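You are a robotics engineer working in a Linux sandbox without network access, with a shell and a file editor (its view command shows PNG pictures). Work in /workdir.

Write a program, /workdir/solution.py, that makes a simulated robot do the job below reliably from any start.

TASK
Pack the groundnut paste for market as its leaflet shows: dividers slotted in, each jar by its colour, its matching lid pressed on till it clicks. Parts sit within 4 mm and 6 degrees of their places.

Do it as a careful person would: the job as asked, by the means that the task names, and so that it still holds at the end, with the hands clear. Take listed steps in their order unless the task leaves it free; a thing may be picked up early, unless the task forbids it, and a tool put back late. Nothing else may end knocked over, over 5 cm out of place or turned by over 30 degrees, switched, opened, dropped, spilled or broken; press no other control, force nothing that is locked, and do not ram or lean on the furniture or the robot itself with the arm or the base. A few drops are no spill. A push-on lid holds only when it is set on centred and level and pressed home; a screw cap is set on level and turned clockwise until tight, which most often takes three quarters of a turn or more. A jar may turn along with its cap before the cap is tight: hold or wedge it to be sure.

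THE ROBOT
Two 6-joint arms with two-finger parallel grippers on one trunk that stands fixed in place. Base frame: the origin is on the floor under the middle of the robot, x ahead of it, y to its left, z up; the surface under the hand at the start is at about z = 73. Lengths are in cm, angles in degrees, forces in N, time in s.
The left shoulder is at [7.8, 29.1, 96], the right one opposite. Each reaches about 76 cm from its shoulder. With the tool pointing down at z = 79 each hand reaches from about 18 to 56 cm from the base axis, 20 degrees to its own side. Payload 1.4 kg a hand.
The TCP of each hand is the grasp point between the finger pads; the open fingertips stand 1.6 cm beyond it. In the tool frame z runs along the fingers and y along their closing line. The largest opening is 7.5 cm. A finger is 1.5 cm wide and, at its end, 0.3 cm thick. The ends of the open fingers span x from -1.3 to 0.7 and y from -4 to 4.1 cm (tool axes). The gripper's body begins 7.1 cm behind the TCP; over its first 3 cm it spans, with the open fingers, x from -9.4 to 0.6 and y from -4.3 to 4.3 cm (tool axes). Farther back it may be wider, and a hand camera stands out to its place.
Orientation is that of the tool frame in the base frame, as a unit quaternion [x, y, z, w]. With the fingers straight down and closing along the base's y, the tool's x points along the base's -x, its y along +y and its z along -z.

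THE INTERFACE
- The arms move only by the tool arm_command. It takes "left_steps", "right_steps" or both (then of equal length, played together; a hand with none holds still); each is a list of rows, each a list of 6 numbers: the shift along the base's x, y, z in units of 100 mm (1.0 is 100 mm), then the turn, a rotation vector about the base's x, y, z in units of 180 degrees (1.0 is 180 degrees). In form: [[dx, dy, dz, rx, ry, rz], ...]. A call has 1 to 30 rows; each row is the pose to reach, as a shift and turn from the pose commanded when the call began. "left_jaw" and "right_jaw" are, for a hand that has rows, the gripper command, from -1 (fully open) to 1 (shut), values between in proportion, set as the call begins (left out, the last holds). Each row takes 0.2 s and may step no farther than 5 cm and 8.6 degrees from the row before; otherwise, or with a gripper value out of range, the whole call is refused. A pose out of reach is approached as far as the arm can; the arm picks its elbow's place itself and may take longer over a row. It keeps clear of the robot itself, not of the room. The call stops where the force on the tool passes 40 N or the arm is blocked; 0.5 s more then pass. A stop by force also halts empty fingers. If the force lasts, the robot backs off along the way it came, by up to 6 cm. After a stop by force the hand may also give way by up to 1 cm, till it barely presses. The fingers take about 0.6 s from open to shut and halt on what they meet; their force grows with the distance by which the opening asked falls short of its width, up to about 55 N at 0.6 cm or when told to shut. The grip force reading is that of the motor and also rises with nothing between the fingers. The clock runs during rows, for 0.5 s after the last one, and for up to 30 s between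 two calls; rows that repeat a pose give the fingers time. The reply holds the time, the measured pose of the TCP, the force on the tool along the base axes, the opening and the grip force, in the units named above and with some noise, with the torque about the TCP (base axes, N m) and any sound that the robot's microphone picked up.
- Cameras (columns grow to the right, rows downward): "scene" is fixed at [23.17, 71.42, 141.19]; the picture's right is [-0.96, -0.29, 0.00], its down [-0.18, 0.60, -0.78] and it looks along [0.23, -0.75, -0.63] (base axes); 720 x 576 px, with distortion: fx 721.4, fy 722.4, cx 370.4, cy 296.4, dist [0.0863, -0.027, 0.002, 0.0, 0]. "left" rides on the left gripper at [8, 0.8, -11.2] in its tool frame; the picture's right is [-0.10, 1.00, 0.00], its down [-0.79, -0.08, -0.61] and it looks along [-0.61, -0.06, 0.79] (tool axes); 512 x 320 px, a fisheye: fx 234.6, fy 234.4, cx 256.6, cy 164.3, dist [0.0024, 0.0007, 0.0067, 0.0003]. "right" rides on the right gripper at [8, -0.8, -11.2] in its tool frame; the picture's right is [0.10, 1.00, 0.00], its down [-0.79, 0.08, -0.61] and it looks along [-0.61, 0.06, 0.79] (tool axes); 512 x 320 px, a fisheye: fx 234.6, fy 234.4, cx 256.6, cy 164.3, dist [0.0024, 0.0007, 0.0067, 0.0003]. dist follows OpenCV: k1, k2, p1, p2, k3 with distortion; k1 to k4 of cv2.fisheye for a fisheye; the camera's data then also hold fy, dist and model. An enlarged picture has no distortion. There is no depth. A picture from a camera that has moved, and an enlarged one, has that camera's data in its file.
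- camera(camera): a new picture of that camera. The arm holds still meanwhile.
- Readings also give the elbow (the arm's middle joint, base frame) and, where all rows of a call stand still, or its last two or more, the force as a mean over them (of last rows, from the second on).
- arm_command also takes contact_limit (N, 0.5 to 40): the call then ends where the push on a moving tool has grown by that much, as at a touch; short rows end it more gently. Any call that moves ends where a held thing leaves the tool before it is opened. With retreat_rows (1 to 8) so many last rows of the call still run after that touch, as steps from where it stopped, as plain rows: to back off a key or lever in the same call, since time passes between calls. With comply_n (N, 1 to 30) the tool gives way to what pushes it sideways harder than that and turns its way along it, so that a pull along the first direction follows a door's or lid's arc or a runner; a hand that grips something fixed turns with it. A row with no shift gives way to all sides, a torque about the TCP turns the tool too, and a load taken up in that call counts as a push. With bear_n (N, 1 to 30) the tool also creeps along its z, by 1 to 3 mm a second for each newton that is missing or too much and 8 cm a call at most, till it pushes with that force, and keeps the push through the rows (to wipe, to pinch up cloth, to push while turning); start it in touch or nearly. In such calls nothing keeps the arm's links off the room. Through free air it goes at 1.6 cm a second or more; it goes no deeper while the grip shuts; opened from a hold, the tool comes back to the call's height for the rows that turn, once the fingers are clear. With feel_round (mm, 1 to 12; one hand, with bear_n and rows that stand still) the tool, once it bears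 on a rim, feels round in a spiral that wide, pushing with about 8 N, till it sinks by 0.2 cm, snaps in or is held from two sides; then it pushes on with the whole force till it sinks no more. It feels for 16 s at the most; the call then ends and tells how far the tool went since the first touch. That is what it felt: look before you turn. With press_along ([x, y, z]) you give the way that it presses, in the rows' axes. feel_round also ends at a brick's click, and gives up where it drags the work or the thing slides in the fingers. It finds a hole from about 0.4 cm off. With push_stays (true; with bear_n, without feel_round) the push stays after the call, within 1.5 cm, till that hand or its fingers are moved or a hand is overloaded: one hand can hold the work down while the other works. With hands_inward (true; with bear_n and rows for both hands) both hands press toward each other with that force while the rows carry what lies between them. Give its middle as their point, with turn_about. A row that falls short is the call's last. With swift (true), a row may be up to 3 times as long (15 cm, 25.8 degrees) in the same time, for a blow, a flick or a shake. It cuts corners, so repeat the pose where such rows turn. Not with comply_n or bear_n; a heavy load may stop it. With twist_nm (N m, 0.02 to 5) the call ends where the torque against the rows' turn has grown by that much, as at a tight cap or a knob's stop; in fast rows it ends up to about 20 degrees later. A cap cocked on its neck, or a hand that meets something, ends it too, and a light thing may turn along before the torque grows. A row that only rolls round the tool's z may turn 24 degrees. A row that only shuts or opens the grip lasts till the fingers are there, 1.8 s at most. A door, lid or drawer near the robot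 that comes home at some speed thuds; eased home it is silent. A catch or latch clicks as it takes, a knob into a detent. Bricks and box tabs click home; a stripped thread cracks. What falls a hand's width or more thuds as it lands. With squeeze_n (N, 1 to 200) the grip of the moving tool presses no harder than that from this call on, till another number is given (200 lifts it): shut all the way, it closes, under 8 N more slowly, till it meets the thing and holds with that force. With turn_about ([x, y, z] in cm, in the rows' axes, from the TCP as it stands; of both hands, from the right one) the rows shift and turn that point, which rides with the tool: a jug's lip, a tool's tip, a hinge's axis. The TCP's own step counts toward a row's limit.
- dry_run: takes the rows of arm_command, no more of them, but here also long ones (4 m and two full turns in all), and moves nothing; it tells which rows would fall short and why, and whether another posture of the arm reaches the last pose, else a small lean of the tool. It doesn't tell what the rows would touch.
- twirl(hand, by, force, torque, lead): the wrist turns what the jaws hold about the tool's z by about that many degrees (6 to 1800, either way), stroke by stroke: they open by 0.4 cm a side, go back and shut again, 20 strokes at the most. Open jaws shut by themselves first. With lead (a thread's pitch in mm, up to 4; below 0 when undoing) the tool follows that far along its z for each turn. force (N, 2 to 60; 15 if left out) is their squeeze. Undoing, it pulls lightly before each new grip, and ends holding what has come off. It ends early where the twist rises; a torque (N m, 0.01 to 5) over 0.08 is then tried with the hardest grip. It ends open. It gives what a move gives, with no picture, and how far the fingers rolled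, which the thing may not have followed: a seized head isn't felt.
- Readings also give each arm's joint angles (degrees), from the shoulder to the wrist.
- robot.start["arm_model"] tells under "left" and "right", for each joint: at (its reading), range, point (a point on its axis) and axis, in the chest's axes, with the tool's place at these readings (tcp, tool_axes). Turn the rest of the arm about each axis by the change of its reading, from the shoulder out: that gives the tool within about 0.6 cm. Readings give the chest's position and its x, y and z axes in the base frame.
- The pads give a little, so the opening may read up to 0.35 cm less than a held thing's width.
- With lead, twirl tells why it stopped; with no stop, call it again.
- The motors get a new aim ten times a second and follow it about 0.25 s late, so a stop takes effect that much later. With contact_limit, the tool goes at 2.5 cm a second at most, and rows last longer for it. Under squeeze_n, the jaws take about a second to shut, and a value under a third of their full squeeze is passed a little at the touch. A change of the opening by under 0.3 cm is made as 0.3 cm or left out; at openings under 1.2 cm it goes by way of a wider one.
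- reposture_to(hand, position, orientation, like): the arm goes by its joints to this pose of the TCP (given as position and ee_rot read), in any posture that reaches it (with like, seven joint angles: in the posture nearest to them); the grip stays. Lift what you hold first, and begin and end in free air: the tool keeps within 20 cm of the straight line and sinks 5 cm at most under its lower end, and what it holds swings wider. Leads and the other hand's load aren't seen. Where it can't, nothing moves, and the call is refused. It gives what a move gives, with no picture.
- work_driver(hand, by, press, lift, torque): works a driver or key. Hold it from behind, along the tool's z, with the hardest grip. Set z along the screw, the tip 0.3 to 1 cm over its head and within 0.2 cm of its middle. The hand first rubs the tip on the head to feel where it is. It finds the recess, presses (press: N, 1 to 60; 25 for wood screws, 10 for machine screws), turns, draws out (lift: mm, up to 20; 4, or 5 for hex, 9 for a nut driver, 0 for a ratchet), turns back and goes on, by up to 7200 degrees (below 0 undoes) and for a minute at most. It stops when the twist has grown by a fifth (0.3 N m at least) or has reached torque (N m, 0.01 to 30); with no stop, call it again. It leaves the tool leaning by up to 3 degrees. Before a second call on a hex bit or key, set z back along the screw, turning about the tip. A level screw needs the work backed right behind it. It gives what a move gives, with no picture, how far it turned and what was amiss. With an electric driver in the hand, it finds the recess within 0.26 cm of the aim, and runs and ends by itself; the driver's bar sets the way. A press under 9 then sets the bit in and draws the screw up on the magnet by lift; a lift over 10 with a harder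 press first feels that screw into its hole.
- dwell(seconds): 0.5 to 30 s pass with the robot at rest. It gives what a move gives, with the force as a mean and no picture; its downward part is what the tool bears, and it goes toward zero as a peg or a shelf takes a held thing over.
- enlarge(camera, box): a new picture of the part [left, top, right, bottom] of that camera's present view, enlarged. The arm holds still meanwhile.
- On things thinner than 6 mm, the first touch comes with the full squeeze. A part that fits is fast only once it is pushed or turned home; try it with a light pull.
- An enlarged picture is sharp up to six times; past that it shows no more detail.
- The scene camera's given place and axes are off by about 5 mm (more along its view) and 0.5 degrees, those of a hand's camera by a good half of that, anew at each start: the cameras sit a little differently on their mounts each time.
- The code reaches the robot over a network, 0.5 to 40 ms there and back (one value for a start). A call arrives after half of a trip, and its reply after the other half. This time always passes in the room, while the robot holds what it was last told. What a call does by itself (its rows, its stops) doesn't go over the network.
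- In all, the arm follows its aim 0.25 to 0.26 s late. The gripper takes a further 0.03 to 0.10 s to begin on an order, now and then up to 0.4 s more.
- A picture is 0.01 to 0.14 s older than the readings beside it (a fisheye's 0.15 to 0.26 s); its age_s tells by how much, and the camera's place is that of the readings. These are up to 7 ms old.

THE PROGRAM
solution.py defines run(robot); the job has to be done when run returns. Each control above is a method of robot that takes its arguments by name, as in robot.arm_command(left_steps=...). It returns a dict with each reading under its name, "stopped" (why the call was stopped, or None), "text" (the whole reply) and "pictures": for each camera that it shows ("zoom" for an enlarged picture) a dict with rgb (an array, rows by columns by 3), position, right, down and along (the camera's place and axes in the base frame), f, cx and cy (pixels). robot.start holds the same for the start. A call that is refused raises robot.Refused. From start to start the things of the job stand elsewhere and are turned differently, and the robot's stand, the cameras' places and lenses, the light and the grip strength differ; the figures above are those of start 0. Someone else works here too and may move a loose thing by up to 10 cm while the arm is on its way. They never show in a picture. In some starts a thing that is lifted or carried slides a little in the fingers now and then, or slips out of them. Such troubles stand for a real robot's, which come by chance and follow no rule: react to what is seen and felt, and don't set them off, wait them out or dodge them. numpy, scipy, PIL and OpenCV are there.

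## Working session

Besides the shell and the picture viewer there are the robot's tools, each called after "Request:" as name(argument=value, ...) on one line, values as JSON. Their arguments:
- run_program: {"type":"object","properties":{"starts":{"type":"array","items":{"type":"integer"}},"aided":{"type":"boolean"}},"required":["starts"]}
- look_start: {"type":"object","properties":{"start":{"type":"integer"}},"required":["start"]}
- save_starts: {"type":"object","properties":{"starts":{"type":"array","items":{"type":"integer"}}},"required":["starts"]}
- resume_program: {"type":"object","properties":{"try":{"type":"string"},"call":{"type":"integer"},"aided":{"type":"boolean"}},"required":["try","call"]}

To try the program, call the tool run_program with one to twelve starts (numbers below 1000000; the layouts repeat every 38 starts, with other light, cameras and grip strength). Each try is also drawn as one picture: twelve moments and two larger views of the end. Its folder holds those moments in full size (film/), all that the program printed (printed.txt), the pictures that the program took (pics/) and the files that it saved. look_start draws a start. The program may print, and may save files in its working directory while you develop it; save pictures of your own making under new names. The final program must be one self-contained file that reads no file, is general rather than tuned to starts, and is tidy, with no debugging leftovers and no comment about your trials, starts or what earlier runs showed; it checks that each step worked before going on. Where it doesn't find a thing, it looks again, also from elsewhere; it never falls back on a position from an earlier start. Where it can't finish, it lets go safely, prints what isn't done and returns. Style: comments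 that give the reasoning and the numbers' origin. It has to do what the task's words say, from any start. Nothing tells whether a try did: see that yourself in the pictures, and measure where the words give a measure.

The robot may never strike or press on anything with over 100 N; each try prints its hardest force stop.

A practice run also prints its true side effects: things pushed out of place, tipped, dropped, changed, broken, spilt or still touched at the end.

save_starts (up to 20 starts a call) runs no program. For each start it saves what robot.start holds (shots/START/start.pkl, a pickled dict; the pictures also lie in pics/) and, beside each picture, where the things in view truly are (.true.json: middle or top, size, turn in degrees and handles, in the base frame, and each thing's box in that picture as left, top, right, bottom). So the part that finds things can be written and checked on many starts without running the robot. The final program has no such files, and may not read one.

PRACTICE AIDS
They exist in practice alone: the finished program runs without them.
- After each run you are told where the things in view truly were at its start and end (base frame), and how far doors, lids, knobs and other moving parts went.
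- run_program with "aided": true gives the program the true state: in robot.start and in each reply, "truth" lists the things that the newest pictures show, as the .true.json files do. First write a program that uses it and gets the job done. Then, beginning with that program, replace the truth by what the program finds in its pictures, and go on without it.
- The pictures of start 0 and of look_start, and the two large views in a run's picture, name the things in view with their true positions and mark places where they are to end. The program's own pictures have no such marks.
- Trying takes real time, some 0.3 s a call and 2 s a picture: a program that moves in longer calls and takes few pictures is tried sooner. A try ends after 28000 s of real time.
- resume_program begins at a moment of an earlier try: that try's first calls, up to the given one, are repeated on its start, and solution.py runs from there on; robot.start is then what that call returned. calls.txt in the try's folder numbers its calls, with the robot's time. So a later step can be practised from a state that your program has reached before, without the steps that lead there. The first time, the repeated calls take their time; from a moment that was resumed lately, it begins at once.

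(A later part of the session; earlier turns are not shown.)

Request:
run_program(starts=[34,28], aided=true)

```text
start 34: the program crashed; ended at 10 s after 5 calls; force stops 0; side effects: none; picture: runs/010_start34/film.png
truly, at the start (base frame, cm): market crate middle [44.6, 1.6, 75.3], turned -89.0 degrees; long divider middle [33.7, 0.3, 75.6], turned -89.0 degrees; short divider middle [25.3, 0.1, 75.6], turned -89.0 degrees; short divider middle [29.5, 0.2, 75.6], turned -89.0 degrees; smooth paste jar middle [59.1, 15.2, 76.1], turned 41.0 degrees; smooth paste jar middle [42.9, 26.7, 76.1], turned -86.0 degrees; smooth paste jar middle [30.1, 16.0, 76.1], turned -39.0 degrees; crunchy paste jar middle [56.1, 24.5, 76.1], turned -112.0 degrees; crunchy paste jar middle [43.2, 17.8, 76.1], turned -98.0 degrees; crunchy paste jar middle [34.7, 25.1, 76.1], turned -160.0 degrees; jar lid middle [56.3, -26.5, 73.8], turned 11.0 degrees; jar lid middle [54.0, -15.4, 73.8], turned -14.0 degrees; jar lid middle [35.1, -25.5, 73.8], turned 174.0 degrees; jar lid middle [58.3, 0.0, 73.8], turned 31.0 degrees; jar lid middle [44.9, -20.9, 73.8], turned -26.0 degrees; jar lid middle [31.9, -17.3, 73.8], turned -69.0 degrees
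truly, at the end (base frame, cm): market crate middle [44.6, 1.6, 75.3], turned -89.0 degrees; long divider middle [33.7, 0.3, 75.6], turned -89.0 degrees; short divider middle [25.3, 0.1, 75.6], turned -89.0 degrees; short divider middle [29.5, 0.2, 75.6], turned -89.0 degrees; smooth paste jar middle [59.1, 15.2, 76.1], turned 41.0 degrees; smooth paste jar middle [42.9, 26.7, 76.1], turned -86.0 degrees; smooth paste jar middle [30.1, 16.0, 76.1], turned -39.0 degrees; crunchy paste jar middle [56.1, 24.5, 76.1], turned -112.0 degrees; crunchy paste jar middle [43.2, 17.8, 76.1], turned -98.0 degrees; crunchy paste jar middle [34.7, 25.1, 76.1], turned -160.0 degrees; jar lid middle [56.3, -26.5, 73.8], turned 11.0 degrees; jar lid middle [54.0, -15.4, 73.8], turned -14.0 degrees; jar lid middle [35.1, -25.5, 73.8], turned 174.0 degrees; jar lid middle [58.3, 0.0, 73.8], turned 31.0 degrees; jar lid middle [44.9, -20.9, 73.8], turned -26.0 degrees; jar lid middle [31.9, -17.3, 73.8], turned -69.0 degrees
Traceback (most recent call last):
  File "solution.py", line 89, in run
    r=a.up(robot.enlarge(camera=a.h,box=[106,0,406,260]));log.append((a.h,0,r))
  File "solution.py", line 49, in up
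    super().up(r);j=r[s.h+'_joint angles'];s.q=np.array([-s.side*j[0],j[1],j[3],j[4],s.side*(j[5]-90),s.side*j[6]]);return r
    ~~~~~~~~~~^^^
  File "solution.py", line 12, in up
    s.last=r;s.p=np.array(r[s.h+'_position']);s.R=Ro.from_quat(r[s.h+'_ee_rot']).as_matrix();s.F=np.array(r[s.h+'_wrist_force']);s.op=r[s.h+'_opening'];return r
                          ~^^^^^^^^^^^^^^^^^
KeyError: 'left_position'

start 28: the program crashed; ended at 9 s after 5 calls; force stops 0; side effects: none; picture: runs/010_start28/film.png
truly, at the start (base frame, cm): market crate middle [46.8, 0.9, 75.3], turned -93.0 degrees; long divider middle [31.8, 1.8, 75.6], turned -83.0 degrees; short divider middle [23.4, 0.8, 75.6], turned -83.0 degrees; short divider middle [27.6, 1.3, 75.6], turned -83.0 degrees; smooth paste jar middle [53.3, 17.4, 76.1], turned -119.0 degrees; smooth paste jar middle [48.1, 27.9, 76.1], turned 23.0 degrees; smooth paste jar middle [33.0, 17.9, 76.1], turned -60.0 degrees; crunchy paste jar middle [57.4, 30.4, 76.1], turned 105.0 degrees; crunchy paste jar middle [41.5, 18.6, 76.1], turned -99.0 degrees; crunchy paste jar middle [32.2, 27.0, 76.1], turned -44.0 degrees; jar lid middle [69.0, -21.3, 73.8], turned -49.0 degrees; jar lid middle [43.5, -16.8, 73.8], turned 0.0 degrees; jar lid middle [36.0, -26.9, 73.8], turned -135.0 degrees; jar lid middle [52.6, -16.6, 73.8], turned -158.0 degrees; jar lid middle [54.6, -25.3, 73.8], turned 11.0 degrees; jar lid middle [33.7, -16.6, 73.8], turned 29.0 degrees
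truly, at the end (base frame, cm): market crate middle [46.8, 0.9, 75.3], turned -93.0 degrees; long divider middle [31.8, 1.8, 75.6], turned -83.0 degrees; short divider middle [23.4, 0.8, 75.6], turned -83.0 degrees; short divider middle [27.6, 1.3, 75.6], turned -83.0 degrees; smooth paste jar middle [53.3, 17.4, 76.1], turned -119.0 degrees; smooth paste jar middle [48.1, 27.9, 76.1], turned 23.0 degrees; smooth paste jar middle [33.0, 17.9, 76.1], turned -60.0 degrees; crunchy paste jar middle [57.4, 30.4, 76.1], turned 105.0 degrees; crunchy paste jar middle [41.5, 18.6, 76.1], turned -99.0 degrees; crunchy paste jar middle [32.2, 27.0, 76.1], turned -44.0 degrees; jar lid middle [69.0, -21.3, 73.8], turned -49.0 degrees; jar lid middle [43.5, -16.8, 73.8], turned 0.0 degrees; jar lid middle [36.0, -26.9, 73.8], turned -135.0 degrees; jar lid middle [52.6, -16.6, 73.8], turned -158.0 degrees; jar lid middle [54.6, -25.3, 73.8], turned 11.0 degrees; jar lid middle [33.7, -16.6, 73.8], turned 29.0 degrees
Traceback (most recent call last):
  File "solution.py", line 89, in run
    r=a.up(robot.enlarge(camera=a.h,box=[106,0,406,260]));log.append((a.h,0,r))
  File "solution.py", line 49, in up
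    super().up(r);j=r[s.h+'_joint angles'];s.q=np.array([-s.side*j[0],j[1],j[3],j[4],s.side*(j[5]-90),s.side*j[6]]);return r
    ~~~~~~~~~~^^^
  File "solution.py", line 12, in up
    s.last=r;s.p=np.array(r[s.h+'_position']);s.R=Ro.from_quat(r[s.h+'_ee_rot']).as_matrix();s.F=np.array(r[s.h+'_wrist_force']);s.op=r[s.h+'_opening'];return r
                          ~^^^^^^^^^^^^^^^^^
KeyError: 'left_position'
```

```bash
cd /workdir/dev; ls ../runs; python3 - <<'E'
from util import *
import glob
ims=[]
log,fl,st=pickle.load(open(glob.glob('../runs/*start34/log.pkl')[0],'rb'))
for h,r in fl[:11]:
    im=r['pictures']['zoom']['rgb'][:,:,::-1];print(h,r['left_opening'],im.shape)
    ims.append(im)
g=lambda i:(255*(i/255.)**.6).astype('uint8')
a=np.hstack([ims[0],ims[1],ims[6],ims[7]]);b=np.hstack(ims[8:11]);b=cv2.resize(b,(2048,int(b.shape[0]*2048/b.shape[1])))
cv2.imwrite('v/a.png',g(np.vstack([a,b])))
E
```

```text
003_start1
004_start0
005_start0
006_start0
006_start3
007_start3
008_start3
009_start0
010_start28
010_start34Traceback (most recent call last):
  File "<stdin>", line 4, in <module>
IndexError: list index out of range
```

View /workdir/dev/v/a.png

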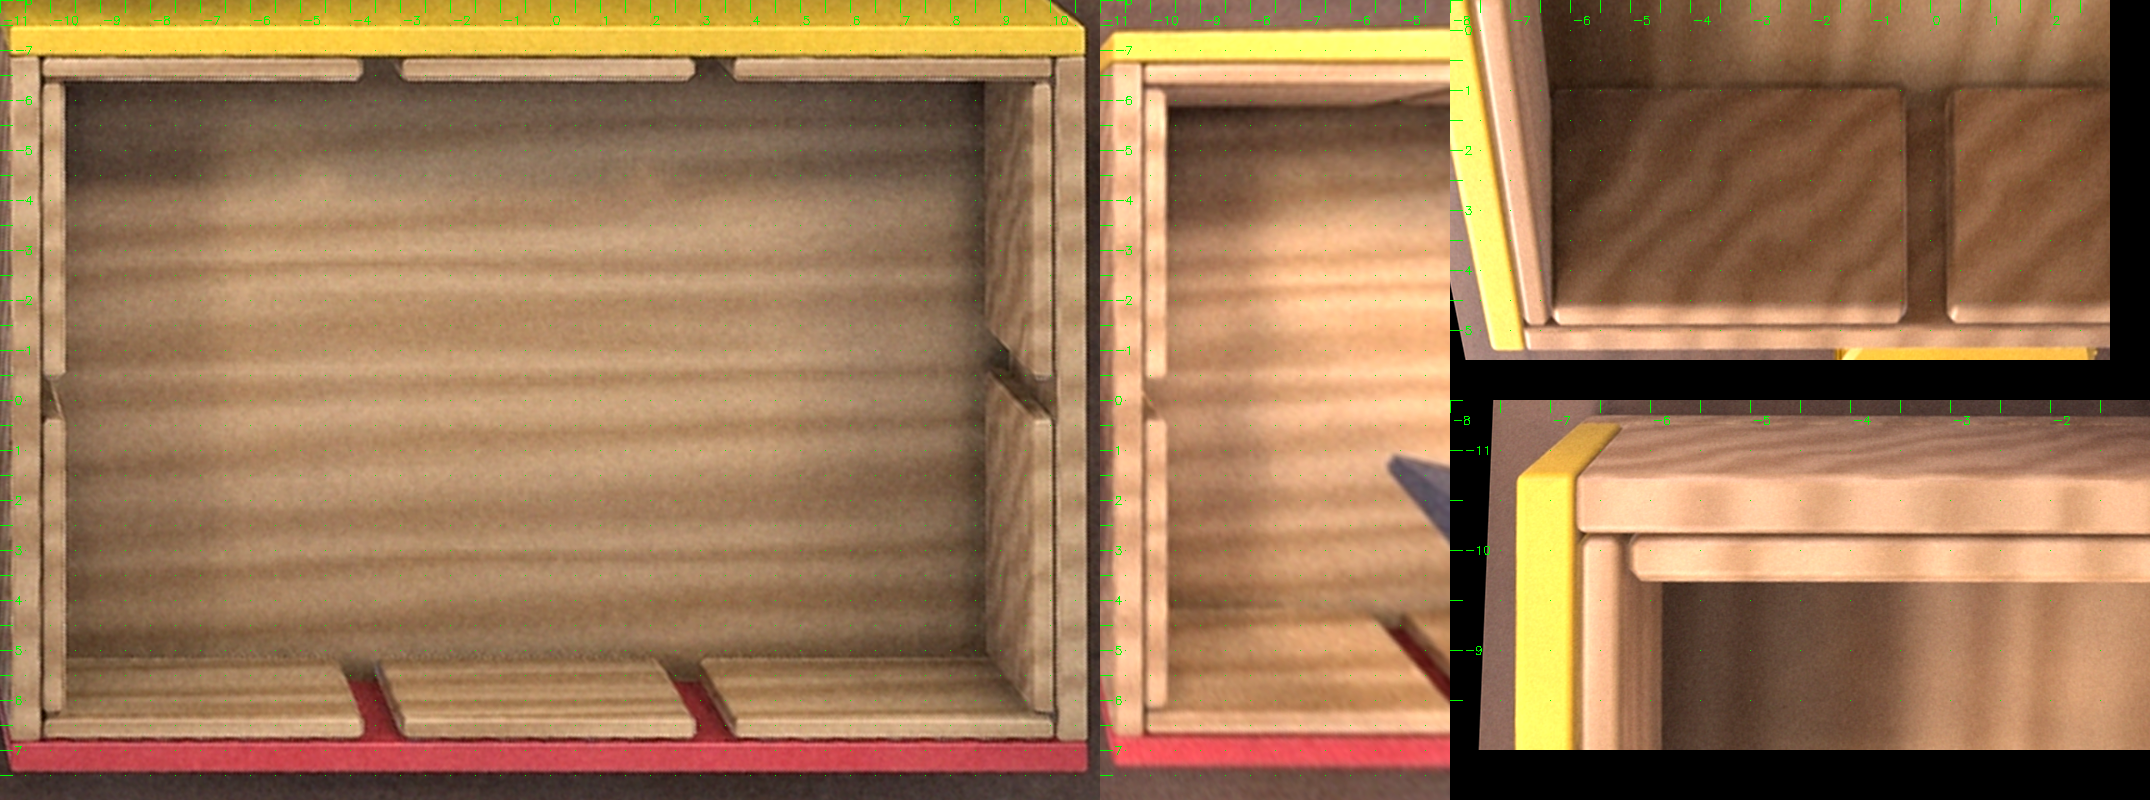

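```bash
cd /workdir/dev; sed -i 's/a.up(robot.enlarge(\([^)]*\)))/{**a.last,**robot.enlarge(\1)}/g; s/fl.append((.scene.,robot.enlarge(\(.*\))))$/fl.append(("scene",{**a.last,**robot.enlarge(\1)}))/' e5.py; grep -n enlarge e5.py | cut -c1-200; cat ex_base.py ex_kin.py e5.py > ../solution.py; python3 -m py_compile ../solution.py
```

```text
24:            r={**a.last,**robot.enlarge(camera=a.h,box=[106,0,406,260])};log.append((a.h,0,r))
26:            r={**a.last,**robot.enlarge(camera=a.h,box=[106,0,406,260])};log.append((a.h,1,r))
33:            a.to(a.cp,a.cR,hold=4,jaw=jaw);fl.append((a.h,{**a.last,**robot.enlarge(camera=a.h,box=[106,60,406,320])}));fl.append((a.h,{**a.last,**robot.enlarge(camera=a.h,box=[176,100,336,220])}))
38:            fl.append(("scene",{**a.last,**robot.enlarge(camera='scene',box=[int(u-130),int(v-100),int(u+130),int(v+100)])}))
```

Request:
run_program(starts=[34,28], aided=true)

```text
start 34: the program ran to its end; ended at 392 s after 309 calls; force stops 0; side effects: none; picture: runs/011_start34/film.png
truly, at the start (base frame, cm): market crate middle [44.6, 1.6, 75.3], turned -89.0 degrees; long divider middle [33.7, 0.3, 75.6], turned -89.0 degrees; short divider middle [25.3, 0.1, 75.6], turned -89.0 degrees; short divider middle [29.5, 0.2, 75.6], turned -89.0 degrees; smooth paste jar middle [59.1, 15.2, 76.1], turned 41.0 degrees; smooth paste jar middle [42.9, 26.7, 76.1], turned -86.0 degrees; smooth paste jar middle [30.1, 16.0, 76.1], turned -39.0 degrees; crunchy paste jar middle [56.1, 24.5, 76.1], turned -112.0 degrees; crunchy paste jar middle [43.2, 17.8, 76.1], turned -98.0 degrees; crunchy paste jar middle [34.7, 25.1, 76.1], turned -160.0 degrees; jar lid middle [56.3, -26.5, 73.8], turned 11.0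 degrees; jar lid middle [54.0, -15.4, 73.8], turned -14.0 degrees; jar lid middle [35.1, -25.5, 73.8], turned 174.0 degrees; jar lid middle [58.3, 0.0, 73.8], turned 31.0 degrees; jar lid middle [44.9, -20.9, 73.8], turned -26.0 degrees; jar lid middle [31.9, -17.3, 73.8], turned -69.0 degrees
truly, at the end (base frame, cm): market crate middle [44.6, 1.6, 75.3], turned -89.0 degrees; long divider middle [33.7, 0.3, 75.6], turned -89.0 degrees; short divider middle [25.3, 0.1, 75.6], turned -89.0 degrees; short divider middle [29.5, 0.2, 75.6], turned -89.0 degrees; smooth paste jar middle [59.1, 15.2, 76.1], turned 41.0 degrees; smooth paste jar middle [42.9, 26.7, 76.1], turned -86.0 degrees; smooth paste jar middle [30.1, 16.0, 76.1], turned -39.0 degrees; crunchy paste jar middle [56.1, 24.5, 76.1], turned -112.0 degrees; crunchy paste jar middle [36.7, 17.1, 76.1], turned -97.0 degrees; crunchy paste jar middle [34.7, 25.1, 76.1], turned -160.0 degrees; jar lid middle [56.3, -26.5, 73.8], turned 11.0 degrees; jar lid middle [54.0, -15.4, 73.8], turned -14.0 degrees; jar lid middle [35.1, -25.5, 73.8], turned 174.0 degrees; jar lid middle [58.3, 0.0, 73.8], turned 31.0 degrees; jar lid middle [44.9, -20.9, 73.8], turned -26.0 degrees; jar lid middle [31.9, -17.3, 73.8], turned -69.0 degrees

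start 28: the program ran to its end; ended at 398 s after 309 calls; force stops 0; side effects: none; picture: runs/011_start28/film.png
truly, at the start (base frame, cm): market crate middle [46.8, 0.9, 75.3], turned -93.0 degrees; long divider middle [31.8, 1.8, 75.6], turned -83.0 degrees; short divider middle [23.4, 0.8, 75.6], turned -83.0 degrees; short divider middle [27.6, 1.3, 75.6], turned -83.0 degrees; smooth paste jar middle [53.3, 17.4, 76.1], turned -119.0 degrees; smooth paste jar middle [48.1, 27.9, 76.1], turned 23.0 degrees; smooth paste jar middle [33.0, 17.9, 76.1], turned -60.0 degrees; crunchy paste jar middle [57.4, 30.4, 76.1], turned 105.0 degrees; crunchy paste jar middle [41.5, 18.6, 76.1], turned -99.0 degrees; crunchy paste jar middle [32.2, 27.0, 76.1], turned -44.0 degrees; jar lid middle [69.0, -21.3, 73.8], turned -49.0 degrees; jar lid middle [43.5, -16.8, 73.8], turned 0.0 degrees; jar lid middle [36.0, -26.9, 73.8], turned -135.0 degrees; jar lid middle [52.6, -16.6, 73.8], turned -158.0 degrees; jar lid middle [54.6, -25.3, 73.8], turned 11.0 degrees; jar lid middle [33.7, -16.6, 73.8], turned 29.0 degrees
truly, at the end (base frame, cm): market crate middle [53.7, 2.2, 75.3], turned -94.0 degrees; long divider middle [31.8, 1.8, 75.6], turned -83.0 degrees; short divider middle [23.4, 0.8, 75.6], turned -83.0 degrees; short divider middle [27.6, 1.3, 75.6], turned -83.0 degrees; smooth paste jar middle [53.3, 17.4, 76.1], turned -119.0 degrees; smooth paste jar middle [48.1, 27.9, 76.1], turned 23.0 degrees; smooth paste jar middle [33.0, 17.9, 76.1], turned -60.0 degrees; crunchy paste jar middle [57.4, 30.4, 76.1], turned 105.0 degrees; crunchy paste jar middle [41.5, 18.6, 76.1], turned -99.0 degrees; crunchy paste jar middle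 [32.2, 27.0, 76.1], turned -44.0 degrees; jar lid middle [69.0, -21.3, 73.8], turned -49.0 degrees; jar lid middle [43.5, -16.8, 73.8], turned 0.0 degrees; jar lid middle [36.0, -26.9, 73.8], turned -135.0 degrees; jar lid middle [52.6, -16.6, 73.8], turned -158.0 degrees; jar lid middle [54.6, -25.3, 73.8], turned 11.0 degrees; jar lid middle [33.7, -16.6, 73.8], turned 29.0 degrees
```

```bash
cd /workdir/dev; rm v/a.png; python3 - <<'E'
from util import *
import glob
ims=[]
log,fl,st=pickle.load(open(glob.glob('../runs/*start34/log.pkl')[0],'rb'))
for h,r in fl[:11]:
    im=r['pictures']['zoom']['rgb'][:,:,::-1];print(h,r['left_opening'],im.shape)
    ims.append(im)
g=lambda i:(255*(i/255.)**.6).astype('uint8')
a=np.hstack([ims[0],ims[1],ims[6],ims[7]]);b=np.hstack(ims[8:11]);b=cv2.resize(b,(2048,int(b.shape[0]*2048/b.shape[1])))
cv2.imwrite('v/a.png',g(np.vstack([a,b])))
E
```

```text
left 7.5 (512, 512, 3)
left 7.5 (512, 512, 3)
left 3.8 (512, 512, 3)
left 3.8 (512, 512, 3)
left 1.5 (512, 512, 3)
left 1.5 (512, 512, 3)
left 0.0 (512, 512, 3)
left 0.0 (512, 512, 3)
scene 7.5 (579, 720, 3)
scene 7.5 (579, 720, 3)
scene 0.0 (579, 720, 3)
```

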